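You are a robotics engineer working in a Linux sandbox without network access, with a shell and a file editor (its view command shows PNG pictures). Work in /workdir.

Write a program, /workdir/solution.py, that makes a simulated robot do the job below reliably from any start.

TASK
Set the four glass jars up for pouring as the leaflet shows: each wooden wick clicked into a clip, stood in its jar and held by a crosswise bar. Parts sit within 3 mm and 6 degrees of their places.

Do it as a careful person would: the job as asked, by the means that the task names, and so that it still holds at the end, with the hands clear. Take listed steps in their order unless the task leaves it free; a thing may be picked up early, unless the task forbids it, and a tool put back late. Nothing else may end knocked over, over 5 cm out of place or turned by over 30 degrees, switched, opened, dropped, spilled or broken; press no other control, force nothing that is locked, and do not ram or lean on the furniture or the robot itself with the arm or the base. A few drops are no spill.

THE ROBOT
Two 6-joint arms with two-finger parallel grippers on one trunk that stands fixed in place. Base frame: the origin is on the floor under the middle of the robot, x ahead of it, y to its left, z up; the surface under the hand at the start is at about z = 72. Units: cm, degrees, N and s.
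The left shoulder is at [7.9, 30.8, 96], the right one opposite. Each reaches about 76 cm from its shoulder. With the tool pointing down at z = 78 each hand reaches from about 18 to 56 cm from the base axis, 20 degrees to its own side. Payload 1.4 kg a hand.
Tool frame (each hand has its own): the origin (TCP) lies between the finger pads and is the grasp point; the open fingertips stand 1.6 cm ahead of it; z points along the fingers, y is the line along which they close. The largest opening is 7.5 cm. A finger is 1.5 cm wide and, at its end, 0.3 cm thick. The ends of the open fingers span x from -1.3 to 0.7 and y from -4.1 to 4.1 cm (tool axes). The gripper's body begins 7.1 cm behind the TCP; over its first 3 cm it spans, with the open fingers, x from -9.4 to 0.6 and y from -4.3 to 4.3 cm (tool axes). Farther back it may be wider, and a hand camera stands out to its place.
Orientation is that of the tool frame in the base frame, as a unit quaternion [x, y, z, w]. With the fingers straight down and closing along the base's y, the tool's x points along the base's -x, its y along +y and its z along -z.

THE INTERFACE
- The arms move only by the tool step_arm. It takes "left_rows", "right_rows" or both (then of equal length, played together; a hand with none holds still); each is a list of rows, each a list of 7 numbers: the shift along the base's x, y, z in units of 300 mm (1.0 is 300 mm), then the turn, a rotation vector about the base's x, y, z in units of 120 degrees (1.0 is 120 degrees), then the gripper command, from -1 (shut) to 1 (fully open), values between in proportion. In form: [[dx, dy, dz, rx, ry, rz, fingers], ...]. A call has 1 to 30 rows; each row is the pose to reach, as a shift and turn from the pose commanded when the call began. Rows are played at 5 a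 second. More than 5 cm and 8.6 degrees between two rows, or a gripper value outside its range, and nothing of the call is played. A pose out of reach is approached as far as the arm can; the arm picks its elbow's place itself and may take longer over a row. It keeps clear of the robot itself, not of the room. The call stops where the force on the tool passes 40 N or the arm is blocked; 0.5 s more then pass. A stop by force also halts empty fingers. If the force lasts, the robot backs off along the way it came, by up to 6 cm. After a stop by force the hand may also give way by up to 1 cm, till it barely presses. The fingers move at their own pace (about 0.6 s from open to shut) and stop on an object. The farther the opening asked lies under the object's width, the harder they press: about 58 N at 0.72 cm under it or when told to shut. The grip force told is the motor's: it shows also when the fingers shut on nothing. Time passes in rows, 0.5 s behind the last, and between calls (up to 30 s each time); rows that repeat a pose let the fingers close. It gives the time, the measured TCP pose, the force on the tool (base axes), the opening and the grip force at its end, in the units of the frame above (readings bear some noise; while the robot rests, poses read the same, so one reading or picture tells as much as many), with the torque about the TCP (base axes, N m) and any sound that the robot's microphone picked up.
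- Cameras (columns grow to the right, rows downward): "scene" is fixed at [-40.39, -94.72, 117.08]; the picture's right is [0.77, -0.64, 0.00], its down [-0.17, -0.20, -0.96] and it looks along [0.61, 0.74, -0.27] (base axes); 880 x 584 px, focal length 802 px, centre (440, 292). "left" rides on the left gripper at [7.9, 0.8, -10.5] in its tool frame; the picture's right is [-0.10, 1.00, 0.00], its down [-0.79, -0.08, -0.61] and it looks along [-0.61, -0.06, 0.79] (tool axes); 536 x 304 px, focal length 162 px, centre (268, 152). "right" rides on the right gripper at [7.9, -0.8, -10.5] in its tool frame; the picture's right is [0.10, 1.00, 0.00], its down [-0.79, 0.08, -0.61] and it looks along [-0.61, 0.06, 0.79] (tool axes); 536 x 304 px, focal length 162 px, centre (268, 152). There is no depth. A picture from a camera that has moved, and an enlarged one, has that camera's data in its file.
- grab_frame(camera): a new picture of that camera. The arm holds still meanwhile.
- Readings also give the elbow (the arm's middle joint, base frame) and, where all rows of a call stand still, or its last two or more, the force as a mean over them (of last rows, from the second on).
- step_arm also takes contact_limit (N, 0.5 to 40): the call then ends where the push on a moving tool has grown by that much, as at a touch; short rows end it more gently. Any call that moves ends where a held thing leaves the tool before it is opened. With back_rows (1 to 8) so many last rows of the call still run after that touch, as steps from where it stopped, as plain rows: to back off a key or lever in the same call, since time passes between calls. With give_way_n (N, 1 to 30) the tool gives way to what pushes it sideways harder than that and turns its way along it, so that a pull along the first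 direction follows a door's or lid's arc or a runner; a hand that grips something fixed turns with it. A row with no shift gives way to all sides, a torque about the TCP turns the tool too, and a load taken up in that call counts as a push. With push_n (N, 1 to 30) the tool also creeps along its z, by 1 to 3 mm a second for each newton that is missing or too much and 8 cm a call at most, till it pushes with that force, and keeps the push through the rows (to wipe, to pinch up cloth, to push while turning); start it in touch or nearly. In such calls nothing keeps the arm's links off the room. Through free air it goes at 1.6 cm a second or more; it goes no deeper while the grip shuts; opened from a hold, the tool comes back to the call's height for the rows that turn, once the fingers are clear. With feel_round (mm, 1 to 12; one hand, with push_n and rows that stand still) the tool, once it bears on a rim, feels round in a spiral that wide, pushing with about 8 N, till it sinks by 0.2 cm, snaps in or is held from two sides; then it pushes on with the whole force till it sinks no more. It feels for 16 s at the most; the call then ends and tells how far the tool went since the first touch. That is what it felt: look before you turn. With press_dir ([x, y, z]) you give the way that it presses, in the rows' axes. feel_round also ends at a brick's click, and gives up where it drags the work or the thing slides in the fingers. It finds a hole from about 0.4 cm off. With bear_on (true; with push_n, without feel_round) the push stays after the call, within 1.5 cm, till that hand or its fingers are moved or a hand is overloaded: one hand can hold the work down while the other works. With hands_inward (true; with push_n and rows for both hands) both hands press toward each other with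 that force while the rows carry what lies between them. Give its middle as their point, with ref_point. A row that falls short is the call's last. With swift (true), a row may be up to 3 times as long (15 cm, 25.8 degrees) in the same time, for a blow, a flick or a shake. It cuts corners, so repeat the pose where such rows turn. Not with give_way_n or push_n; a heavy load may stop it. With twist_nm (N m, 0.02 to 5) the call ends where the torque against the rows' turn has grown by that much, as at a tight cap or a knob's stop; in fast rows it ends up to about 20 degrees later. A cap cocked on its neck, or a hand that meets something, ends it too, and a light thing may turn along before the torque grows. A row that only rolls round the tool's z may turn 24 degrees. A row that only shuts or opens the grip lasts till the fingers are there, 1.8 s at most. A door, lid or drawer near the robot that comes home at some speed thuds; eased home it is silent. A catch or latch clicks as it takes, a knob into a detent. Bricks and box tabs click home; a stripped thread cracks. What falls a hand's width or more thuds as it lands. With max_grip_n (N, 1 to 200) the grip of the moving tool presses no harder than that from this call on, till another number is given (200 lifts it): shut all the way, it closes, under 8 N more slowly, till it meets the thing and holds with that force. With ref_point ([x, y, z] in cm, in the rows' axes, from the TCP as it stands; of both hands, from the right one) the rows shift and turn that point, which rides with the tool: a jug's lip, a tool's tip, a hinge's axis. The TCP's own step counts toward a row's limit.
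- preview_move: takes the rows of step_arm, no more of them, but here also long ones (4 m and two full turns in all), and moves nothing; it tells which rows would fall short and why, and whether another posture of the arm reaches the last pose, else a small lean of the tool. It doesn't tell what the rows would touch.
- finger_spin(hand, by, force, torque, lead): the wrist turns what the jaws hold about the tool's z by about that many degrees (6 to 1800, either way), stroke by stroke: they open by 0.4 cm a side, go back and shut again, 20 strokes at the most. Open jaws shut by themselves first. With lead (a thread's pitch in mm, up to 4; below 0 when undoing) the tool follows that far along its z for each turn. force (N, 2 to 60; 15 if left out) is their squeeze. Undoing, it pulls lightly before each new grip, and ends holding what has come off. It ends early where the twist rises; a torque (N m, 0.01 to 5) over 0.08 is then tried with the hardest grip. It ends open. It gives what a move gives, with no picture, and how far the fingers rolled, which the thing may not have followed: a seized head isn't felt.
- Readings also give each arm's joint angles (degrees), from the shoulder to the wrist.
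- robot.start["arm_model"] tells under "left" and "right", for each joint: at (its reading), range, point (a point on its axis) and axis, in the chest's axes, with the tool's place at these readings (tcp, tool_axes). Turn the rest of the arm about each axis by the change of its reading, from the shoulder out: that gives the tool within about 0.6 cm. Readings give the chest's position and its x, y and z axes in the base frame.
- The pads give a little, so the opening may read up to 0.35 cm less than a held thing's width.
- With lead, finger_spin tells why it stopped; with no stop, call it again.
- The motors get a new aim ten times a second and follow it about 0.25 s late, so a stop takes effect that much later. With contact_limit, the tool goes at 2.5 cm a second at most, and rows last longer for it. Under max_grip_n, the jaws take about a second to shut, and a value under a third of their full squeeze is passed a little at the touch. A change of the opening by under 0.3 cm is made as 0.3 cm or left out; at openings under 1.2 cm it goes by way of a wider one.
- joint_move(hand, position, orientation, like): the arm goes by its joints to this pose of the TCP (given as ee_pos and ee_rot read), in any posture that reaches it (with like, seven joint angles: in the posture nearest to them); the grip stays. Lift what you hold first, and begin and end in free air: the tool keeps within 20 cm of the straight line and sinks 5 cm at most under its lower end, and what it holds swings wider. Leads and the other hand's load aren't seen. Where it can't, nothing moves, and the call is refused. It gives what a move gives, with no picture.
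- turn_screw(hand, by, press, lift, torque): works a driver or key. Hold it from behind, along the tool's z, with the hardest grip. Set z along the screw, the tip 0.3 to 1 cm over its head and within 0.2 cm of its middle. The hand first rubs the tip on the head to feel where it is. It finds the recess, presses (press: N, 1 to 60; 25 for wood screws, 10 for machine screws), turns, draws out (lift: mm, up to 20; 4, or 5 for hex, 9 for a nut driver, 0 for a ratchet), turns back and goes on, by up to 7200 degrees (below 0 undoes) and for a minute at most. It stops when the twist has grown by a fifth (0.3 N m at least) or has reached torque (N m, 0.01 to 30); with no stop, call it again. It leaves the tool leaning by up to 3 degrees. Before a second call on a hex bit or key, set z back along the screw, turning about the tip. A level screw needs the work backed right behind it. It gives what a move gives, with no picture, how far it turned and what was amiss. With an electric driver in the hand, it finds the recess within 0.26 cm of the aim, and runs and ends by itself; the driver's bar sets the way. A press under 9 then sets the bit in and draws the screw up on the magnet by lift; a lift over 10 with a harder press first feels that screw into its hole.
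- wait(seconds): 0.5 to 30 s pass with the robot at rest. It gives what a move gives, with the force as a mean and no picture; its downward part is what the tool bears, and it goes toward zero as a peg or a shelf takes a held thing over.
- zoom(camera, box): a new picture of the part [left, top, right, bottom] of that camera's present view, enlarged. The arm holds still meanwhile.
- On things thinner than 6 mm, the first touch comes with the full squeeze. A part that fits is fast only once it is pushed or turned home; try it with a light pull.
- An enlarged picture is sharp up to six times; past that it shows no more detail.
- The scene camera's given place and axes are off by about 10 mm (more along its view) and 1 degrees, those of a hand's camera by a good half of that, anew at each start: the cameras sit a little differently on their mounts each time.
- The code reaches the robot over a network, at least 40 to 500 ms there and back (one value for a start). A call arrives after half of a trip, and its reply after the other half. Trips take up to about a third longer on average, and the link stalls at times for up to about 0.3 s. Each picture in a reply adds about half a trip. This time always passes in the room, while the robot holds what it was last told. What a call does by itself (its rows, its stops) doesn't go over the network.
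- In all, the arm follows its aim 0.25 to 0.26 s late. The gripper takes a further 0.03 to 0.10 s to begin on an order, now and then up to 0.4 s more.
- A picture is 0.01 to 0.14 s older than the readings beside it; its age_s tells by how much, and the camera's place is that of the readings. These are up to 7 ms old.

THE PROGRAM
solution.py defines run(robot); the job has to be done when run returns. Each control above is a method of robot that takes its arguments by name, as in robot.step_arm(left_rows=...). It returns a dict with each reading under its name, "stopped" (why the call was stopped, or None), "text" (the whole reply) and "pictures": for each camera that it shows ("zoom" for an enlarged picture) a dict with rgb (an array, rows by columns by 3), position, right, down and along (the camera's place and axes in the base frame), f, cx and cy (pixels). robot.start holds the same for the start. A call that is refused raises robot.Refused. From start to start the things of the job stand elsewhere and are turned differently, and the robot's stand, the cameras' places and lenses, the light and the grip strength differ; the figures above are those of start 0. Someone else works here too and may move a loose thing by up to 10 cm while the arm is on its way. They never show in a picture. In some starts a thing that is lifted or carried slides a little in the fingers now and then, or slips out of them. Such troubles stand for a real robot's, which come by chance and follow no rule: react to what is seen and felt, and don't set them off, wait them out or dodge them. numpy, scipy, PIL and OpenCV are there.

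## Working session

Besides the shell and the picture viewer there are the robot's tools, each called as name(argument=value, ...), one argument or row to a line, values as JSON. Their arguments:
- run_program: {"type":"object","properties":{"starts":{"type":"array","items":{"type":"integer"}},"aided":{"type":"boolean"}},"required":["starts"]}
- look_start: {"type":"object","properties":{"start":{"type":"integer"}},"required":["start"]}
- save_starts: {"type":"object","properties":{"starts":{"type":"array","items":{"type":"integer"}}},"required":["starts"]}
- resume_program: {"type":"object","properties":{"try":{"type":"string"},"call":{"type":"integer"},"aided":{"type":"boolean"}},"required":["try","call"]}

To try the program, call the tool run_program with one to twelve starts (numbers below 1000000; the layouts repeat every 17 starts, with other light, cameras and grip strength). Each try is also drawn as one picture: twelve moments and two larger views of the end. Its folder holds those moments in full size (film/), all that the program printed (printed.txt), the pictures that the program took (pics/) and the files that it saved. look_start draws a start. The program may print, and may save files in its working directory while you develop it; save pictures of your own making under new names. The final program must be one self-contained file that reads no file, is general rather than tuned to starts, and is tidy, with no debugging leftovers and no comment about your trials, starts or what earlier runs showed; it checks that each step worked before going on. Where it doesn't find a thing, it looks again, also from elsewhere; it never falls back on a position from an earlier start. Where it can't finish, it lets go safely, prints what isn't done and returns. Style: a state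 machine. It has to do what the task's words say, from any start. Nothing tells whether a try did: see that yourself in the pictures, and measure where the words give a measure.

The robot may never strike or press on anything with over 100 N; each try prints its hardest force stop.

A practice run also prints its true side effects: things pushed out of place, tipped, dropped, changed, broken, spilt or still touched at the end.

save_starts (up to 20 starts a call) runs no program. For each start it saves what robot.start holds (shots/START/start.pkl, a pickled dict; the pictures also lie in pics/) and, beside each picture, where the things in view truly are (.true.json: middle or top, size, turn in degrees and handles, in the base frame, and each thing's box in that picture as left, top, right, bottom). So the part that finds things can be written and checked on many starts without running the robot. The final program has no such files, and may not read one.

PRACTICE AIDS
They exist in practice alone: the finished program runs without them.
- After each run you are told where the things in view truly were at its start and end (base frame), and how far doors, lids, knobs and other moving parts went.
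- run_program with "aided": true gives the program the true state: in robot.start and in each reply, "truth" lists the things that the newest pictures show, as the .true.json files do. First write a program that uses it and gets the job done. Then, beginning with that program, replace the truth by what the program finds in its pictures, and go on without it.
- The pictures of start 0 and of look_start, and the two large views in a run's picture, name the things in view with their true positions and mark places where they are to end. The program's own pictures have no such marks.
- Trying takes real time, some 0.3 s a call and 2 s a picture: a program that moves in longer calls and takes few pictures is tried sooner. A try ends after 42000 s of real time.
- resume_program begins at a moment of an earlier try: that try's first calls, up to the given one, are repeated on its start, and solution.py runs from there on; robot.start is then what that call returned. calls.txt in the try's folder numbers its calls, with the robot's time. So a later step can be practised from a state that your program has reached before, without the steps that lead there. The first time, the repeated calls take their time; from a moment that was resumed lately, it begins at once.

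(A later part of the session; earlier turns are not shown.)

run_program(
  starts=[164,165,166,167,214,168,169,170,171,172,173,174],
)

```text
start 164: the program ran to its end; ended at 960 s after 675 calls; force stops 0; side effects: none; picture: runs/048_start164/film.png
truly, at the start (base frame, cm): pouring jig middle [41.3, 17.0, 73.4], turned -83.0 degrees; glass jar middle [36.9, 53.6, 75.8], turned -90.0 degrees; wick clip middle [42.9, -5.3, 73.4], turned 51.0 degrees; centring bar middle [32.9, -6.5, 73.6], turned 1.0 degrees; glass jar middle [36.9, 44.4, 75.8], turned -90.0 degrees; wick clip middle [41.3, -11.7, 73.4], turned 1.0 degrees; centring bar middle [33.0, -11.9, 73.6], turned 1.0 degrees; glass jar middle [46.1, 44.4, 75.8], turned -90.0 degrees; wick clip middle [41.4, -17.1, 73.4], turned 1.0 degrees; centring bar middle [33.1, -17.3, 73.6], turned 1.0 degrees; glass jar middle [46.1, 53.6, 75.8], turned -90.0 degrees; wick clip middle [41.7, -20.6, 73.4], turned 87.0 degrees; centring bar middle [33.4, -26.8, 73.2], turned -162.0 degrees; wooden wick middle [47.2, -6.0, 77.5], turned 1.0 degrees; wooden wick middle [47.3, -11.6, 77.5], turned 1.0 degrees; wooden wick middle [47.4, -16.8, 77.5], turned 1.0 degrees
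truly, at the end (base frame, cm): pouring jig middle [41.3, 17.0, 73.4], turned -83.0 degrees; glass jar middle [40.8, 21.1, 76.4], turned -163.0 degrees; wick clip middle [39.9, 29.2, 74.1], turned 7.0 degrees; centring bar middle [40.9, 21.1, 79.9], turned 7.0 degrees; glass jar middle [41.8, 12.9, 76.4], turned -123.0 degrees; wick clip middle [40.8, 21.1, 74.1], turned 7.0 degrees; centring bar middle [39.8, 29.2, 79.9], turned 8.0 degrees; glass jar middle [42.8, 4.8, 76.4], turned -123.0 degrees; wick clip middle [42.9, 4.9, 74.1], turned 6.0 degrees; centring bar middle [41.8, 13.0, 79.9], turned 7.0 degrees; glass jar middle [39.8, 29.2, 76.4], turned -163.0 degrees; wick clip middle [41.8, 13.0, 74.1], turned 7.0 degrees; centring bar middle [42.9, 5.0, 79.9], turned -174.0 degrees; wooden wick middle [39.9, 29.2, 78.4], turned 7.0 degrees; wooden wick middle [40.8, 21.1, 78.4], turned 7.0 degrees; wooden wick middle [41.8, 13.0, 78.4], turned 7.0 degrees
all four jars are set up

start 165: the program ran to its end; ended at 970 s after 651 calls; force stops 0; side effects: none; picture: runs/048_start165/film.png
truly, at the start (base frame, cm): pouring jig middle [40.2, 26.2, 73.4], turned 74.0 degrees; glass jar middle [36.9, 63.6, 75.8], turned -90.0 degrees; wick clip middle [43.0, 3.6, 73.4], turned 0.0 degrees; centring bar middle [27.9, 5.8, 72.8], turned 86.0 degrees; glass jar middle [36.9, 54.4, 75.8], turned -90.0 degrees; wick clip middle [43.0, -1.8, 73.4], turned 0.0 degrees; centring bar middle [34.7, -1.8, 73.6], turned 0.0 degrees; glass jar middle [46.1, 54.4, 75.8], turned -90.0 degrees; wick clip middle [45.4, -5.1, 73.4], turned 95.0 degrees; centring bar middle [34.7, -7.2, 73.6], turned 0.0 degrees; glass jar middle [46.1, 63.6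, 75.8], turned -90.0 degrees; wick clip middle [46.3, -19.5, 72.6], turned -172.0 degrees; centring bar middle [39.3, -14.3, 73.2], turned -108.0 degrees; wooden wick middle [49.0, 3.7, 77.5], turned 0.0 degrees; wooden wick middle [49.0, -1.9, 77.5], turned 0.0 degrees; wooden wick middle [49.0, -7.1, 77.5], turned 0.0 degrees
truly, at the end (base frame, cm): pouring jig middle [40.2, 26.2, 73.4], turned 74.0 degrees; glass jar middle [41.3, 30.1, 76.4], turned -106.0 degrees; wick clip middle [43.5, 38.0, 74.1], turned -16.0 degrees; centring bar middle [39.1, 22.2, 79.9], turned 164.0 degrees; glass jar middle [36.9, 14.4, 76.4], turned -125.0 degrees; wick clip middle [41.4, 30.2, 74.1], turned -16.0 degrees; centring bar middle [43.5, 38.0, 79.9], turned -14.0 degrees; glass jar middle [39.1, 22.3, 76.4], turned -165.0 degrees; wick clip middle [39.1, 22.2, 74.1], turned 164.0 degrees; centring bar middle [41.3, 30.2, 79.9], turned -17.0 degrees; glass jar middle [43.5, 38.0, 76.4], turned -105.0 degrees; wick clip middle [36.9, 14.4, 74.1], turned -16.0 degrees; centring bar middle [37.0, 14.4, 79.9], turned -16.0 degrees; wooden wick middle [43.5, 38.0, 78.4], turned -16.0 degrees; wooden wick middle [41.4, 30.2, 78.4], turned -16.0 degrees; wooden wick middle [39.1, 22.2, 78.4], turned -16.0 degrees
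all four jars are set up

start 166: the program ran to its end; ended at 921 s after 695 calls; force stops 0; side effects: none; picture: runs/048_start166/film.png
truly, at the start (base frame, cm): pouring jig middle [49.6, 7.6, 73.4], turned -104.0 degrees; glass jar middle [46.9, 43.6, 75.8], turned -90.0 degrees; wick clip middle [51.6, -16.6, 73.4], turned 0.0 degrees; centring bar middle [43.3, -16.6, 73.6], turned 0.0 degrees; glass jar middle [46.9, 34.4, 75.8], turned -90.0 degrees; wick clip middle [51.6, -22.0, 73.4], turned 0.0 degrees; centring bar middle [43.3, -22.0, 73.6], turned 0.0 degrees; glass jar middle [56.1, 34.4, 75.8], turned -90.0 degrees; wick clip middle [51.6, -27.4, 73.4], turned 0.0 degrees; centring bar middle [43.3, -27.4, 73.6], turned 0.0 degrees; glass jar middle [56.1, 43.6, 75.8], turned -90.0 degrees; wick clip middle [51.6, -32.8, 73.4], turned 0.0 degrees; centring bar middle [46.9, -34.3, 73.2], turned -76.0 degrees; wooden wick middle [57.6, -16.5, 77.5], turned 0.0 degrees; wooden wick middle [57.6, -22.1, 77.5], turned 0.0 degrees; wooden wick middle [57.6, -27.3, 77.5], turned 0.0 degrees
truly, at the end (base frame, cm): pouring jig middle [49.6, 7.6, 73.4], turned -104.0 degrees; glass jar middle [50.6, 11.7, 76.4], turned -105.0 degrees; wick clip middle [52.6, 19.6, 74.1], turned -15.0 degrees; centring bar middle [52.7, 19.6, 79.9], turned -15.0 degrees; glass jar middle [46.6, -4.2, 76.4], turned -85.0 degrees; wick clip middle [50.7, 11.7, 74.1], turned -15.0 degrees; centring bar middle [50.6, 11.6, 79.9], turned -15.0 degrees; glass jar middle [48.6, 3.7, 76.4], turned -105.0 degrees; wick clip middle [48.7, 3.7, 74.1], turned -15.0 degrees; centring bar middle [46.6, -4.2, 79.9], turned -14.0 degrees; glass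 jar middle [52.6, 19.6, 76.4], turned -125.0 degrees; wick clip middle [46.5, -4.3, 74.1], turned -14.0 degrees; centring bar middle [48.6, 3.7, 79.9], turned -15.0 degrees; wooden wick middle [52.6, 19.6, 78.4], turned -15.0 degrees; wooden wick middle [50.7, 11.7, 78.4], turned -15.0 degrees; wooden wick middle [48.7, 3.7, 78.4], turned -15.0 degrees
all four jars are set up

start 167: the program ran to its end; ended at 1235 s after 739 calls; force stops 0; side effects: none; picture: runs/048_start167/film.png
truly, at the start (base frame, cm): pouring jig middle [48.7, 9.4, 73.4], turned -97.0 degrees; glass jar middle [46.9, 43.6, 75.8], turned -90.0 degrees; wick clip middle [52.8, -14.3, 73.4], turned 28.0 degrees; centring bar middle [40.9, -16.6, 73.2], turned -177.0 degrees; glass jar middle [46.9, 34.4, 75.8], turned -90.0 degrees; wick clip middle [51.7, -23.0, 73.4], turned 106.0 degrees; centring bar middle [44.7, -21.8, 73.6], turned 0.0 degrees; glass jar middle [56.1, 34.4, 75.8], turned -90.0 degrees; wick clip middle [53.0, -27.2, 73.4], turned 0.0 degrees; centring bar middle [44.7, -27.2, 73.6], turned 0.0 degrees; glass jar middle [56.1, 43.6, 75.8], turned -90.0 degrees; wick clip middle [45.7, -38.1, 72.6], turned 153.0 degrees; centring bar middle [42.9, -33.2, 73.6], turned 0.0 degrees; wooden wick middle [59.0, -16.3, 77.5], turned 0.0 degrees; wooden wick middle [59.0, -21.9, 77.5], turned 0.0 degrees; wooden wick middle [59.0, -27.1, 77.5], turned 0.0 degrees
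truly, at the end (base frame, cm): pouring jig middle [48.7, 9.4, 73.4], turned -97.0 degrees; glass jar middle [49.2, 13.4, 76.4], turned -128.0 degrees; wick clip middle [50.2, 21.6, 74.1], turned -7.0 degrees; centring bar middle [47.2, -2.8, 79.9], turned 173.0 degrees; glass jar middle [47.2, -2.8, 76.4], turned -157.0 degrees; wick clip middle [48.3, 5.3, 74.1], turned 173.0 degrees; centring bar middle [50.2, 21.6, 79.9], turned 174.0 degrees; glass jar middle [48.2, 5.3, 76.4], turned -157.0 degrees; wick clip middle [49.2, 13.5, 74.1], turned -8.0 degrees; centring bar middle [49.2, 13.4, 79.9], turned 172.0 degrees; wick clip middle [47.2, -2.7, 74.1], turned 173.0 degrees; centring bar middle [48.2, 5.3, 79.9], turned -7.0 degrees; wooden wick middle [50.2, 21.6, 78.4], turned -7.0 degrees; wooden wick middle [49.2, 13.5, 78.4], turned -7.0 degrees; wooden wick middle [48.3, 5.3, 78.4], turned -7.0 degrees; wooden wick middle [47.2, -2.7, 78.4], turned -7.0 degrees
a bar is not where it was
all four jars are set up

start 214: the program ran to its end; ended at 1028 s after 707 calls; force stops 0; side effects: none; picture: runs/048_start214/film.png
truly, at the start (base frame, cm): pouring jig middle [47.1, 8.1, 73.4], turned -89.0 degrees; glass jar middle [41.9, 43.6, 75.8], turned -90.0 degrees; wick clip middle [48.0, -16.4, 73.4], turned 0.0 degrees; centring bar middle [33.6, -13.0, 72.9], turned -118.0 degrees; glass jar middle [41.9, 34.4, 75.8], turned -90.0 degrees; wick clip middle [48.0, -21.8, 73.4], turned 0.0 degrees; centring bar middle [39.7, -21.8, 73.6], turned 0.0 degrees; glass jar middle [51.1, 34.4, 75.8], turned -90.0 degrees; wick clip middle [50.4, -28.2, 73.4], turned 146.0 degrees; centring bar middle [39.7, -27.2, 73.6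], turned 0.0 degrees; glass jar middle [51.1, 43.6, 75.8], turned -90.0 degrees; wick clip middle [49.0, -36.6, 73.1], turned 82.0 degrees; centring bar middle [38.9, -37.9, 73.2], turned -165.0 degrees; wooden wick middle [54.0, -16.3, 77.5], turned 0.0 degrees; wooden wick middle [54.0, -21.9, 77.5], turned 0.0 degrees; wooden wick middle [54.0, -27.1, 77.5], turned 0.0 degrees
truly, at the end (base frame, cm): pouring jig middle [47.1, 8.1, 73.4], turned -89.0 degrees; glass jar middle [47.0, 20.3, 76.4], turned -69.0 degrees; wick clip middle [47.0, 20.3, 74.1], turned 0.0 degrees; centring bar middle [47.0, 20.4, 79.9], turned 1.0 degrees; glass jar middle [47.2, 3.9, 76.4], turned -109.0 degrees; wick clip middle [47.2, 12.2, 74.1], turned 1.0 degrees; centring bar middle [47.0, 12.2, 79.9], turned -180.0 degrees; glass jar middle [47.2, -4.3, 76.4], turned -129.0 degrees; wick clip middle [47.2, 4.0, 74.1], turned -179.0 degrees; centring bar middle [47.3, -4.2, 79.9], turned 1.0 degrees; glass jar middle [47.1, 12.2, 76.4], turned -129.0 degrees; wick clip middle [47.4, -4.2, 74.1], turned -179.0 degrees; centring bar middle [47.2, 4.0, 79.9], turned -179.0 degrees; wooden wick middle [47.0, 20.3, 78.4], turned 0.0 degrees; wooden wick middle [47.2, 12.2, 78.4], turned 0.0 degrees; wooden wick middle [47.2, 4.0, 78.4], turned 1.0 degrees
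all four jars are set up

start 168: the program ran to its end; ended at 953 s after 801 calls; force stops 0; side effects: none; picture: runs/048_start168/film.png
truly, at the start (base frame, cm): pouring jig middle [51.6, 19.2, 73.4], turned -92.0 degrees; glass jar middle [46.9, 53.6, 75.8], turned -90.0 degrees; wick clip middle [49.2, -5.2, 73.4], turned -14.0 degrees; centring bar middle [40.7, -6.7, 73.2], turned 5.0 degrees; glass jar middle [46.9, 44.4, 75.8], turned -90.0 degrees; wick clip middle [55.5, -11.0, 73.4], turned 49.0 degrees; centring bar middle [44.7, -11.8, 73.6], turned 0.0 degrees; glass jar middle [56.1, 44.4, 75.8], turned -90.0 degrees; wick clip middle [51.0, -17.3, 73.4], turned -167.0 degrees; centring bar middle [44.7, -17.2, 73.6], turned 0.0 degrees; glass jar middle [56.1, 53.6, 75.8], turned -90.0 degrees; centring bar middle [40.0, -26.0, 73.2], turned -83.0 degrees; wooden wick middle [59.0, -6.3, 77.5], turned 0.0 degrees; wooden wick middle [59.0, -11.9, 77.5], turned 0.0 degrees; wooden wick middle [59.0, -17.1, 77.5], turned 0.0 degrees; wooden wick middle [59.0, -22.7, 77.5], turned 0.0 degrees
truly, at the end (base frame, cm): pouring jig middle [51.6, 19.2, 73.4], turned -92.0 degrees; glass jar middle [51.7, 23.2, 76.4], turned -92.0 degrees; wick clip middle [52.0, 31.4, 74.1], turned -3.0 degrees; centring bar middle [52.0, 31.4, 79.9], turned -4.0 degrees; glass jar middle [51.1, 6.8, 76.4], turned -112.0 degrees; wick clip middle [51.7, 23.3, 74.1], turned -2.0 degrees; centring bar middle [51.7, 23.3, 79.9], turned -1.0 degrees; glass jar middle [51.4, 15.1, 76.4], turned -113.0 degrees; wick clip middle [51.5, 15.0, 74.1], turned 177.0 degrees; centring bar middle [51.4, 15.0, 79.9], turned -4.0 degrees; glass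 jar middle [52.0, 31.5, 76.4], turned -112.0 degrees; wick clip middle [51.0, 6.9, 74.1], turned 177.0 degrees; centring bar middle [51.1, 6.8, 79.9], turned -2.0 degrees; wooden wick middle [51.0, 6.9, 78.4], turned -2.0 degrees; wooden wick middle [51.5, 15.0, 78.4], turned -3.0 degrees; wooden wick middle [52.0, 31.4, 78.4], turned -3.0 degrees
all four jars are set up

start 169: the program ran to its end; ended at 950 s after 789 calls; force stops 0; side effects: none; picture: runs/048_start169/film.png
truly, at the start (base frame, cm): pouring jig middle [49.3, 21.3, 73.4], turned -100.0 degrees; glass jar middle [46.9, 58.6, 75.8], turned -90.0 degrees; wick clip middle [50.3, -1.7, 73.4], turned -41.0 degrees; centring bar middle [43.5, -0.8, 73.6], turned 1.0 degrees; glass jar middle [46.9, 49.4, 75.8], turned -90.0 degrees; wick clip middle [53.0, -6.8, 73.4], turned 0.0 degrees; centring bar middle [44.7, -6.8, 73.6], turned 0.0 degrees; glass jar middle [56.1, 49.4, 75.8], turned -90.0 degrees; wick clip middle [53.0, -12.2, 73.4], turned 0.0 degrees; centring bar middle [44.7, -12.2, 73.6], turned 0.0 degrees; glass jar middle [56.1, 58.6, 75.8], turned -90.0 degrees; wick clip middle [48.1, -17.6, 73.4], turned -58.0 degrees; centring bar middle [42.5, -22.4, 73.2], turned 104.0 degrees; wooden wick middle [59.0, -1.3, 77.5], turned 0.0 degrees; wooden wick middle [59.0, -6.9, 77.5], turned 0.0 degrees; wooden wick middle [59.0, -12.1, 77.5], turned 0.0 degrees
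truly, at the end (base frame, cm): pouring jig middle [49.3, 21.3, 73.4], turned -100.0 degrees; glass jar middle [49.9, 25.3, 76.4], turned -60.0 degrees; wick clip middle [47.2, 9.2, 74.2], turned -10.0 degrees; centring bar middle [51.4, 33.5, 79.9], turned -10.0 degrees; glass jar middle [47.1, 9.1, 76.4], turned -120.0 degrees; wick clip middle [51.5, 33.5, 74.1], turned -10.0 degrees; centring bar middle [50.0, 25.3, 79.9], turned -9.0 degrees; glass jar middle [48.6, 17.3, 76.4], turned -100.0 degrees; wick clip middle [50.0, 25.3, 74.1], turned -10.0 degrees; centring bar middle [48.5, 17.2, 79.9], turned -10.0 degrees; glass jar middle [51.4, 33.4, 76.4], turned -140.0 degrees; wick clip middle [48.5, 17.2, 74.1], turned -11.0 degrees; centring bar middle [47.1, 9.1, 79.9], turned 169.0 degrees; wooden wick middle [47.2, 9.2, 78.4], turned -10.0 degrees; wooden wick middle [48.5, 17.2, 78.4], turned -10.0 degrees; wooden wick middle [50.0, 25.3, 78.4], turned -10.0 degrees
all four jars are set up

start 170: the program ran to its end; ended at 863 s after 676 calls; force stops 0; side effects: none; picture: runs/048_start170/film.png
truly, at the start (base frame, cm): pouring jig middle [44.3, 13.1, 73.4], turned -95.0 degrees; glass jar middle [36.9, 48.6, 75.8], turned -90.0 degrees; wick clip middle [43.0, -11.4, 73.4], turned 0.0 degrees; centring bar middle [27.7, -6.7, 72.8], turned 89.0 degrees; glass jar middle [36.9, 39.4, 75.8], turned -90.0 degrees; wick clip middle [43.0, -16.8, 73.4], turned 0.0 degrees; centring bar middle [34.7, -16.8, 73.6], turned 0.0 degrees; glass jar middle [46.1, 39.4, 75.8], turned -90.0 degrees; wick clip middle [43.0, -22.2, 73.4], turned 0.0 degrees; centring bar middle [34.7, -22.2, 73.6], turned 0.0 degrees; glass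 jar middle [46.1, 48.6, 75.8], turned -90.0 degrees; wick clip middle [43.0, -27.6, 73.4], turned 0.0 degrees; centring bar middle [35.4, -29.8, 73.6], turned 36.0 degrees; wooden wick middle [49.0, -11.3, 77.5], turned 0.0 degrees; wooden wick middle [49.0, -16.9, 77.5], turned 0.0 degrees; wooden wick middle [49.0, -22.1, 77.5], turned 0.0 degrees
truly, at the end (base frame, cm): pouring jig middle [44.3, 13.1, 73.4], turned -95.0 degrees; glass jar middle [45.3, 25.3, 76.4], turned -175.0 degrees; wick clip middle [45.3, 25.3, 74.1], turned -5.0 degrees; centring bar middle [45.3, 25.4, 79.9], turned 175.0 degrees; glass jar middle [44.0, 9.0, 76.4], turned 144.0 degrees; wick clip middle [44.6, 17.1, 74.1], turned -6.0 degrees; centring bar middle [44.6, 17.1, 79.9], turned -5.0 degrees; glass jar middle [43.2, 0.9, 76.4], turned -135.0 degrees; wick clip middle [44.0, 9.0, 74.1], turned -5.0 degrees; centring bar middle [44.1, 9.0, 79.9], turned -5.0 degrees; glass jar middle [44.6, 17.2, 76.4], turned -96.0 degrees; wick clip middle [43.2, 1.0, 74.1], turned -4.0 degrees; centring bar middle [43.2, 0.9, 79.9], turned -5.0 degrees; wooden wick middle [45.3, 25.3, 78.4], turned -5.0 degrees; wooden wick middle [44.6, 17.1, 78.4], turned -6.0 degrees; wooden wick middle [44.0, 9.0, 78.4], turned -5.0 degrees
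all four jars are set up

start 171: the program ran to its end; ended at 865 s after 703 calls; force stops 0; side effects: none; picture: runs/048_start171/film.png
truly, at the start (base frame, cm): pouring jig middle [48.8, 9.6, 73.4], turned -88.0 degrees; glass jar middle [46.9, 43.6, 75.8], turned -90.0 degrees; wick clip middle [52.6, -15.4, 73.4], turned -56.0 degrees; centring bar middle [40.7, -14.3, 73.2], turned 105.0 degrees; glass jar middle [46.9, 34.4, 75.8], turned -90.0 degrees; wick clip middle [48.6, -22.3, 73.4], turned -8.0 degrees; centring bar middle [39.6, -21.8, 73.2], turned -13.0 degrees; glass jar middle [54.6, 35.1, 75.8], turned -157.0 degrees; wick clip middle [53.9, -26.1, 73.4], turned -73.0 degrees; centring bar middle [44.7, -27.2, 73.6], turned 0.0 degrees; glass jar middle [56.1, 43.6, 75.8], turned -90.0 degrees; wick clip middle [58.7, -37.3, 72.6], turned -147.0 degrees; centring bar middle [42.3, -37.4, 73.1], turned 177.0 degrees; wooden wick middle [59.0, -16.3, 77.5], turned 0.0 degrees; wooden wick middle [59.0, -21.9, 77.5], turned 0.0 degrees; wooden wick middle [59.0, -27.1, 77.5], turned 0.0 degrees
truly, at the end (base frame, cm): pouring jig middle [48.8, 9.6, 73.4], turned -88.0 degrees; glass jar middle [48.7, 13.7, 76.4], turned -148.0 degrees; wick clip middle [48.7, 13.7, 74.2], turned 2.0 degrees; centring bar middle [48.4, 22.0, 79.9], turned -180.0 degrees; glass jar middle [49.2, -2.7, 76.4], turned -168.0 degrees; wick clip middle [48.5, 21.9, 74.2], turned 0.0 degrees; centring bar middle [48.9, 5.4, 79.9], turned 2.0 degrees; glass jar middle [48.9, 5.5, 76.4], turned 145.0 degrees; wick clip middle [49.0, 5.5, 74.1], turned 2.0 degrees; centring bar middle [48.7, 13.8, 79.9], turned -178.0 degrees;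 glass jar middle [48.4, 22.0, 76.4], turned -108.0 degrees; centring bar middle [49.3, -2.8, 79.9], turned -177.0 degrees; wooden wick middle [48.5, 21.9, 78.4], turned 1.0 degrees; wooden wick middle [48.7, 13.7, 78.4], turned 2.0 degrees; wooden wick middle [49.0, 5.5, 78.4], turned 2.0 degrees; wooden wick middle [49.3, -2.7, 78.4], turned 2.0 degrees
all four jars are set up

start 172: the program ran to its end; ended at 1012 s after 714 calls; force stops 0; side effects: none; picture: runs/048_start172/film.png
truly, at the start (base frame, cm): pouring jig middle [44.2, 8.1, 73.4], turned 99.0 degrees; glass jar middle [41.9, 43.6, 75.8], turned -90.0 degrees; wick clip middle [47.1, -15.6, 73.4], turned -1.0 degrees; centring bar middle [38.8, -15.4, 73.6], turned -1.0 degrees; glass jar middle [41.9, 34.4, 75.8], turned -90.0 degrees; wick clip middle [47.0, -21.0, 73.4], turned -1.0 degrees; centring bar middle [38.7, -20.8, 73.6], turned -1.0 degrees; glass jar middle [49.4, 35.4, 75.8], turned 14.0 degrees; wick clip middle [46.9, -26.4, 73.4], turned -1.0 degrees; centring bar middle [38.6, -26.2, 73.6], turned -1.0 degrees; glass jar middle [51.1, 43.6, 75.8], turned -90.0 degrees; wick clip middle [51.8, -39.3, 72.6], turned 40.0 degrees; centring bar middle [38.5, -31.6, 73.6], turned -1.0 degrees; wooden wick middle [53.1, -15.6, 77.5], turned -1.0 degrees; wooden wick middle [53.0, -21.2, 77.5], turned -1.0 degrees; wooden wick middle [52.9, -26.4, 77.5], turned -1.0 degrees
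truly, at the end (base frame, cm): pouring jig middle [44.2, 8.1, 73.4], turned 99.0 degrees; glass jar middle [43.6, 12.1, 76.4], turned -120.0 degrees; wick clip middle [42.2, 20.3, 74.1], turned 8.0 degrees; centring bar middle [46.1, -3.9, 79.9], turned 10.0 degrees; glass jar middle [44.9, 4.0, 76.4], turned -100.0 degrees; wick clip middle [43.5, 12.2, 74.1], turned 9.0 degrees; centring bar middle [42.1, 20.2, 79.9], turned -172.0 degrees; glass jar middle [46.1, -4.1, 76.4], turned -57.0 degrees; wick clip middle [44.8, 4.0, 74.1], turned 11.0 degrees; centring bar middle [43.5, 12.1, 79.9], turned -171.0 degrees; glass jar middle [42.2, 20.2, 76.4], turned -141.0 degrees; wick clip middle [46.1, -4.0, 74.1], turned 9.0 degrees; centring bar middle [44.8, 4.1, 79.9], turned 10.0 degrees; wooden wick middle [42.2, 20.3, 78.4], turned 8.0 degrees; wooden wick middle [43.5, 12.2, 78.4], turned 9.0 degrees; wooden wick middle [44.8, 4.0, 78.4], turned 10.0 degrees
all four jars are set up

start 173: the program ran to its end; ended at 1197 s after 748 calls; force stops 0; side effects: none; picture: runs/048_start173/film.png
truly, at the start (base frame, cm): pouring jig middle [36.9, 12.2, 73.4], turned -91.0 degrees; glass jar middle [31.9, 48.6, 75.8], turned -90.0 degrees; wick clip middle [40.1, -12.9, 73.4], turned -111.0 degrees; centring bar middle [29.7, -11.4, 73.6], turned 0.0 degrees; glass jar middle [31.9, 39.4, 75.8], turned -90.0 degrees; wick clip middle [38.0, -16.8, 73.4], turned 0.0 degrees; centring bar middle [29.7, -16.8, 73.6], turned 0.0 degrees; glass jar middle [40.9, 40.6, 75.8], turned -78.0 degrees; wick clip middle [39.8, -24.5, 73.4], turned 72.0 degrees; centring bar middle [29.7, -22.2, 73.6], turned 0.0 degrees; glass jar middle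 [41.1, 48.6, 75.8], turned -90.0 degrees; wick clip middle [36.1, -32.6, 72.6], turned 124.0 degrees; centring bar middle [26.8, -29.2, 73.2], turned -15.0 degrees; wooden wick middle [44.0, -11.3, 77.5], turned 0.0 degrees; wooden wick middle [44.0, -16.9, 77.5], turned 0.0 degrees; wooden wick middle [44.0, -22.1, 77.5], turned 0.0 degrees
truly, at the end (base frame, cm): pouring jig middle [36.9, 12.2, 73.4], turned -91.0 degrees; glass jar middle [36.9, 16.3, 76.4], turned 127.0 degrees; wick clip middle [37.2, 24.4, 74.1], turned 178.0 degrees; centring bar middle [37.2, 24.5, 79.9], turned -1.0 degrees; glass jar middle [37.2, 24.4, 76.4], turned -72.0 degrees; wick clip middle [37.0, 16.3, 74.1], turned -2.0 degrees; centring bar middle [36.9, 16.4, 79.9], turned 178.0 degrees; glass jar middle [36.5, -0.1, 76.4], turned -180.0 degrees; wick clip middle [36.8, 8.1, 74.1], turned -1.0 degrees; centring bar middle [36.9, 8.1, 79.9], turned -1.0 degrees; glass jar middle [36.8, 8.1, 76.4], turned 168.0 degrees; wick clip middle [36.6, 0.0, 74.1], turned 179.0 degrees; centring bar middle [36.5, -0.1, 79.9], turned 179.0 degrees; wooden wick middle [37.2, 24.4, 78.4], turned -2.0 degrees; wooden wick middle [37.0, 16.3, 78.4], turned -2.0 degrees; wooden wick middle [36.8, 8.1, 78.4], turned -1.0 degrees
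a bar is not where it was
all four jars are set up

start 174: the program ran to its end; ended at 1185 s after 757 calls; force stops 0; side effects: none; picture: runs/048_start174/film.png
truly, at the start (base frame, cm): pouring jig middle [45.7, 9.1, 73.4], turned -96.0 degrees; glass jar middle [43.1, 42.9, 75.8], turned 101.0 degrees; wick clip middle [48.8, -14.5, 73.4], turned 108.0 degrees; centring bar middle [34.4, -13.7, 73.2], turned -16.0 degrees; glass jar middle [41.9, 34.4, 75.8], turned -90.0 degrees; wick clip middle [46.7, -20.9, 73.4], turned -3.0 degrees; centring bar middle [38.5, -20.4, 73.6], turned -3.0 degrees; glass jar middle [51.1, 34.4, 75.8], turned -90.0 degrees; wick clip middle [46.4, -26.3, 73.4], turned -3.0 degrees; centring bar middle [38.1, -25.8, 73.6], turned -3.0 degrees; glass jar middle [51.1, 43.6, 75.8], turned -90.0 degrees; wick clip middle [47.0, -32.7, 73.4], turned 31.0 degrees; centring bar middle [40.4, -34.6, 73.2], turned 138.0 degrees; wooden wick middle [53.1, -15.7, 77.5], turned -3.0 degrees; wooden wick middle [52.7, -21.3, 77.5], turned -3.0 degrees; wooden wick middle [52.4, -26.5, 77.5], turned -3.0 degrees
truly, at the end (base frame, cm): pouring jig middle [45.7, 9.1, 73.4], turned -96.0 degrees; glass jar middle [46.1, 13.2, 76.4], turned 114.0 degrees; wick clip middle [45.3, 5.1, 74.1], turned -6.0 degrees; centring bar middle [47.0, 21.3, 79.9], turned -6.0 degrees; glass jar middle [45.3, 5.0, 76.4], turned -117.0 degrees; wick clip middle [47.2, 21.3, 74.1], turned -7.0 degrees; centring bar middle [46.2, 13.2, 79.9], turned 173.0 degrees; glass jar middle [44.3, -3.1, 76.4], turned -157.0 degrees; wick clip middle [46.1, 13.1, 74.1], turned -7.0 degrees; centring bar middle [44.3, -3.1,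 79.9], turned -6.0 degrees; glass jar middle [47.0, 21.3, 76.4], turned -162.0 degrees; wick clip middle [44.4, -3.1, 74.1], turned -6.0 degrees; centring bar middle [45.3, 5.0, 79.9], turned 176.0 degrees; wooden wick middle [47.2, 21.3, 78.4], turned -7.0 degrees; wooden wick middle [46.1, 13.1, 78.4], turned -7.0 degrees; wooden wick middle [45.3, 5.1, 78.4], turned -6.0 degrees
the left arm stopped in row 11 (left hand): the held thing left the tool; the commanded pose is now the measured one
all four jars are set up
```

View /workdir/runs/048_start174/film.png

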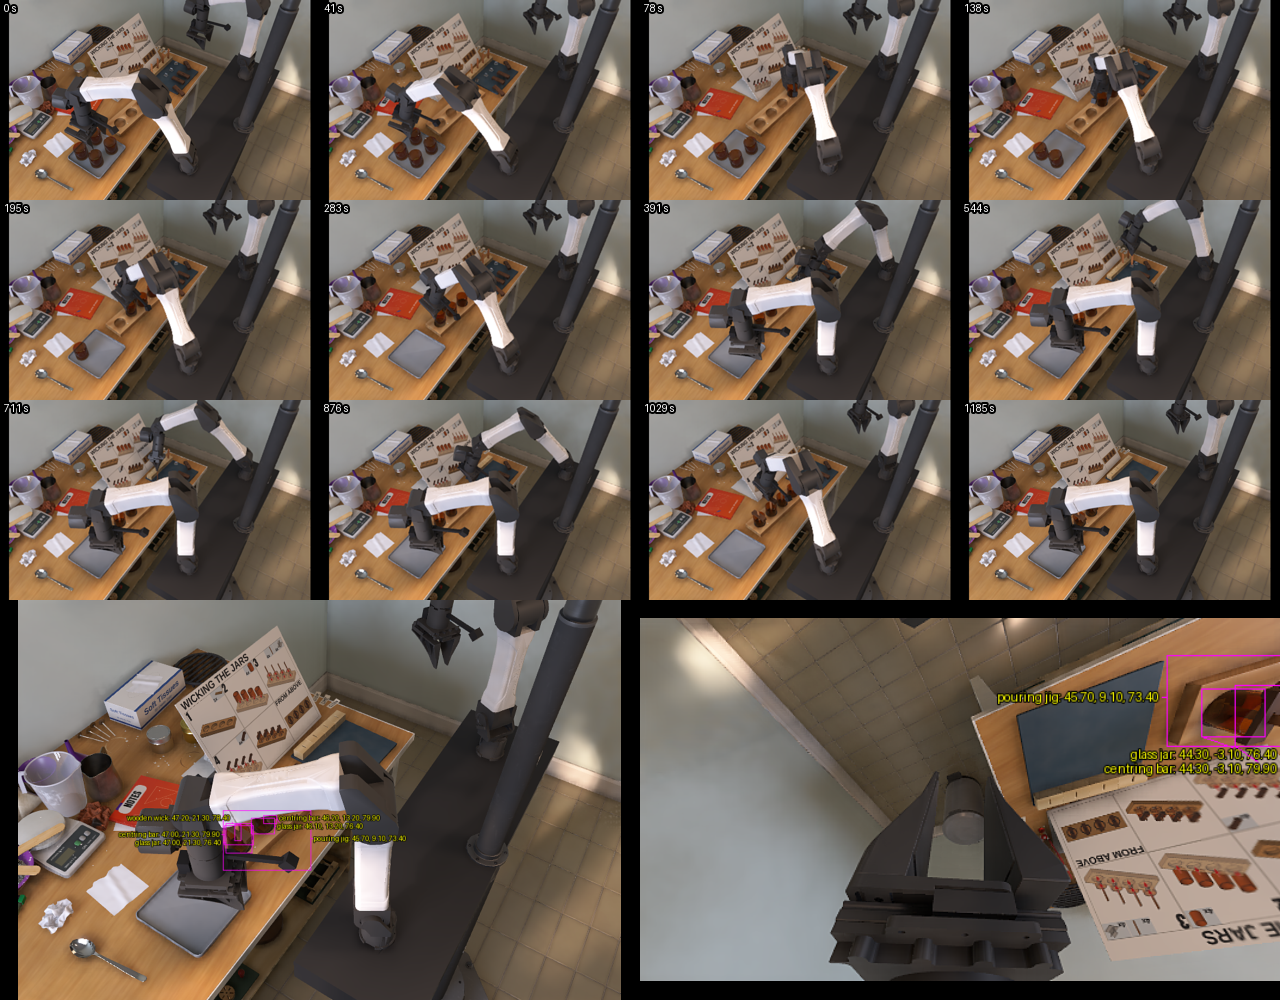

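View /workdir/runs/048_start167/film.png

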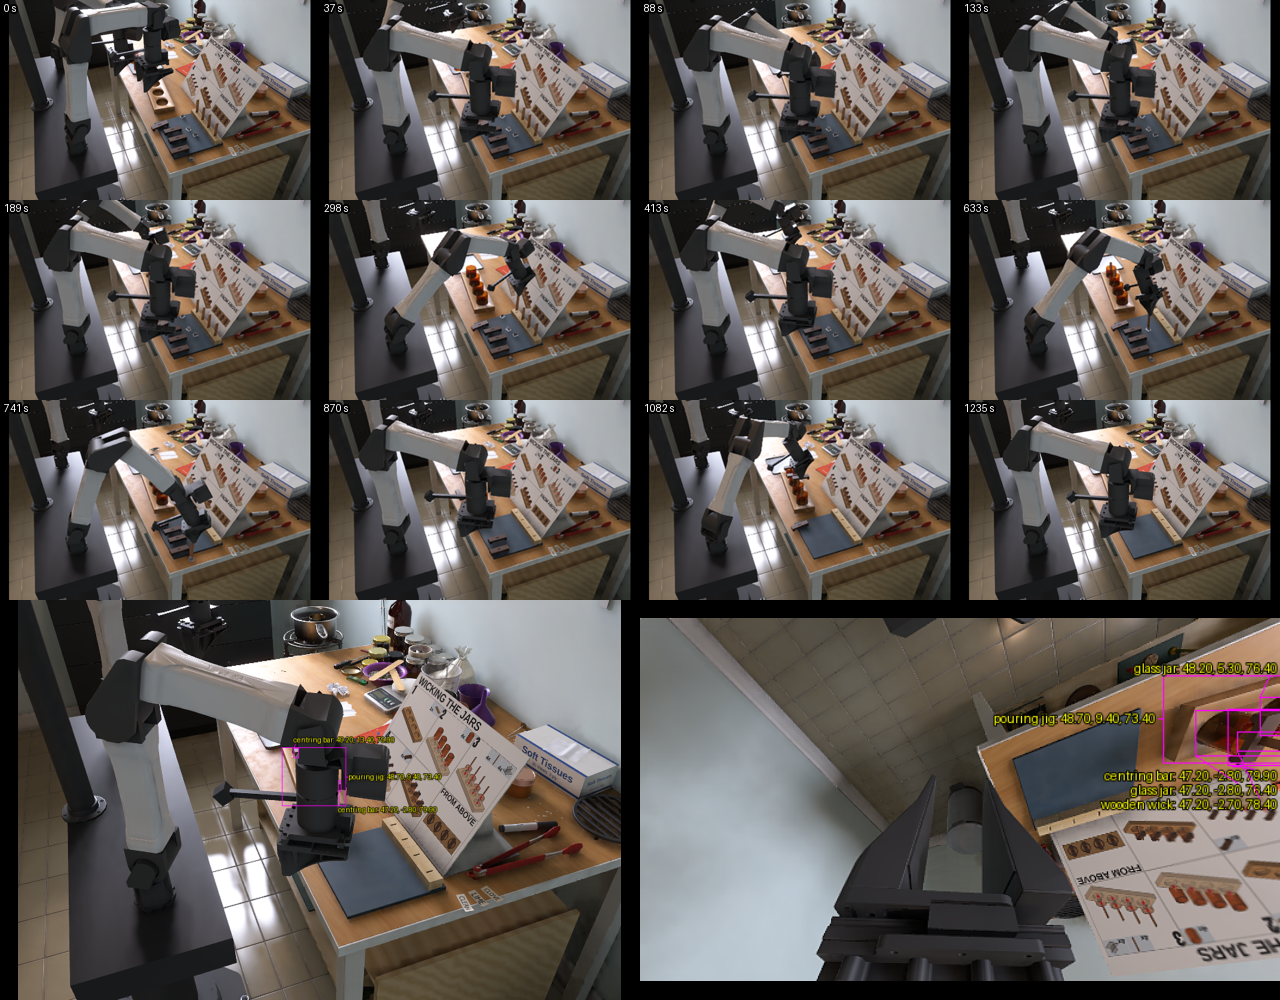

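```bash
cd /workdir; cmp solution.py old/final_047.py && cmp solution.py runs/048_start174/solution.py && echo same; grep -n -E "note\(|show\(|#D|DBG|pickle|open\(|truth|Spy|imwrite" solution.py; grep -n -E "#" solution.py | grep -i -E "start|trial|run|earlier|test"; grep -c . runs/04[78]_*/printed.txt | grep -v ":1$"
```

```text
same
runs/047_start151/printed.txt:3
runs/047_start157/printed.txt:3
runs/047_start160/printed.txt:3
runs/048_start167/printed.txt:2
runs/048_start173/printed.txt:2
runs/048_start174/printed.txt:2
```

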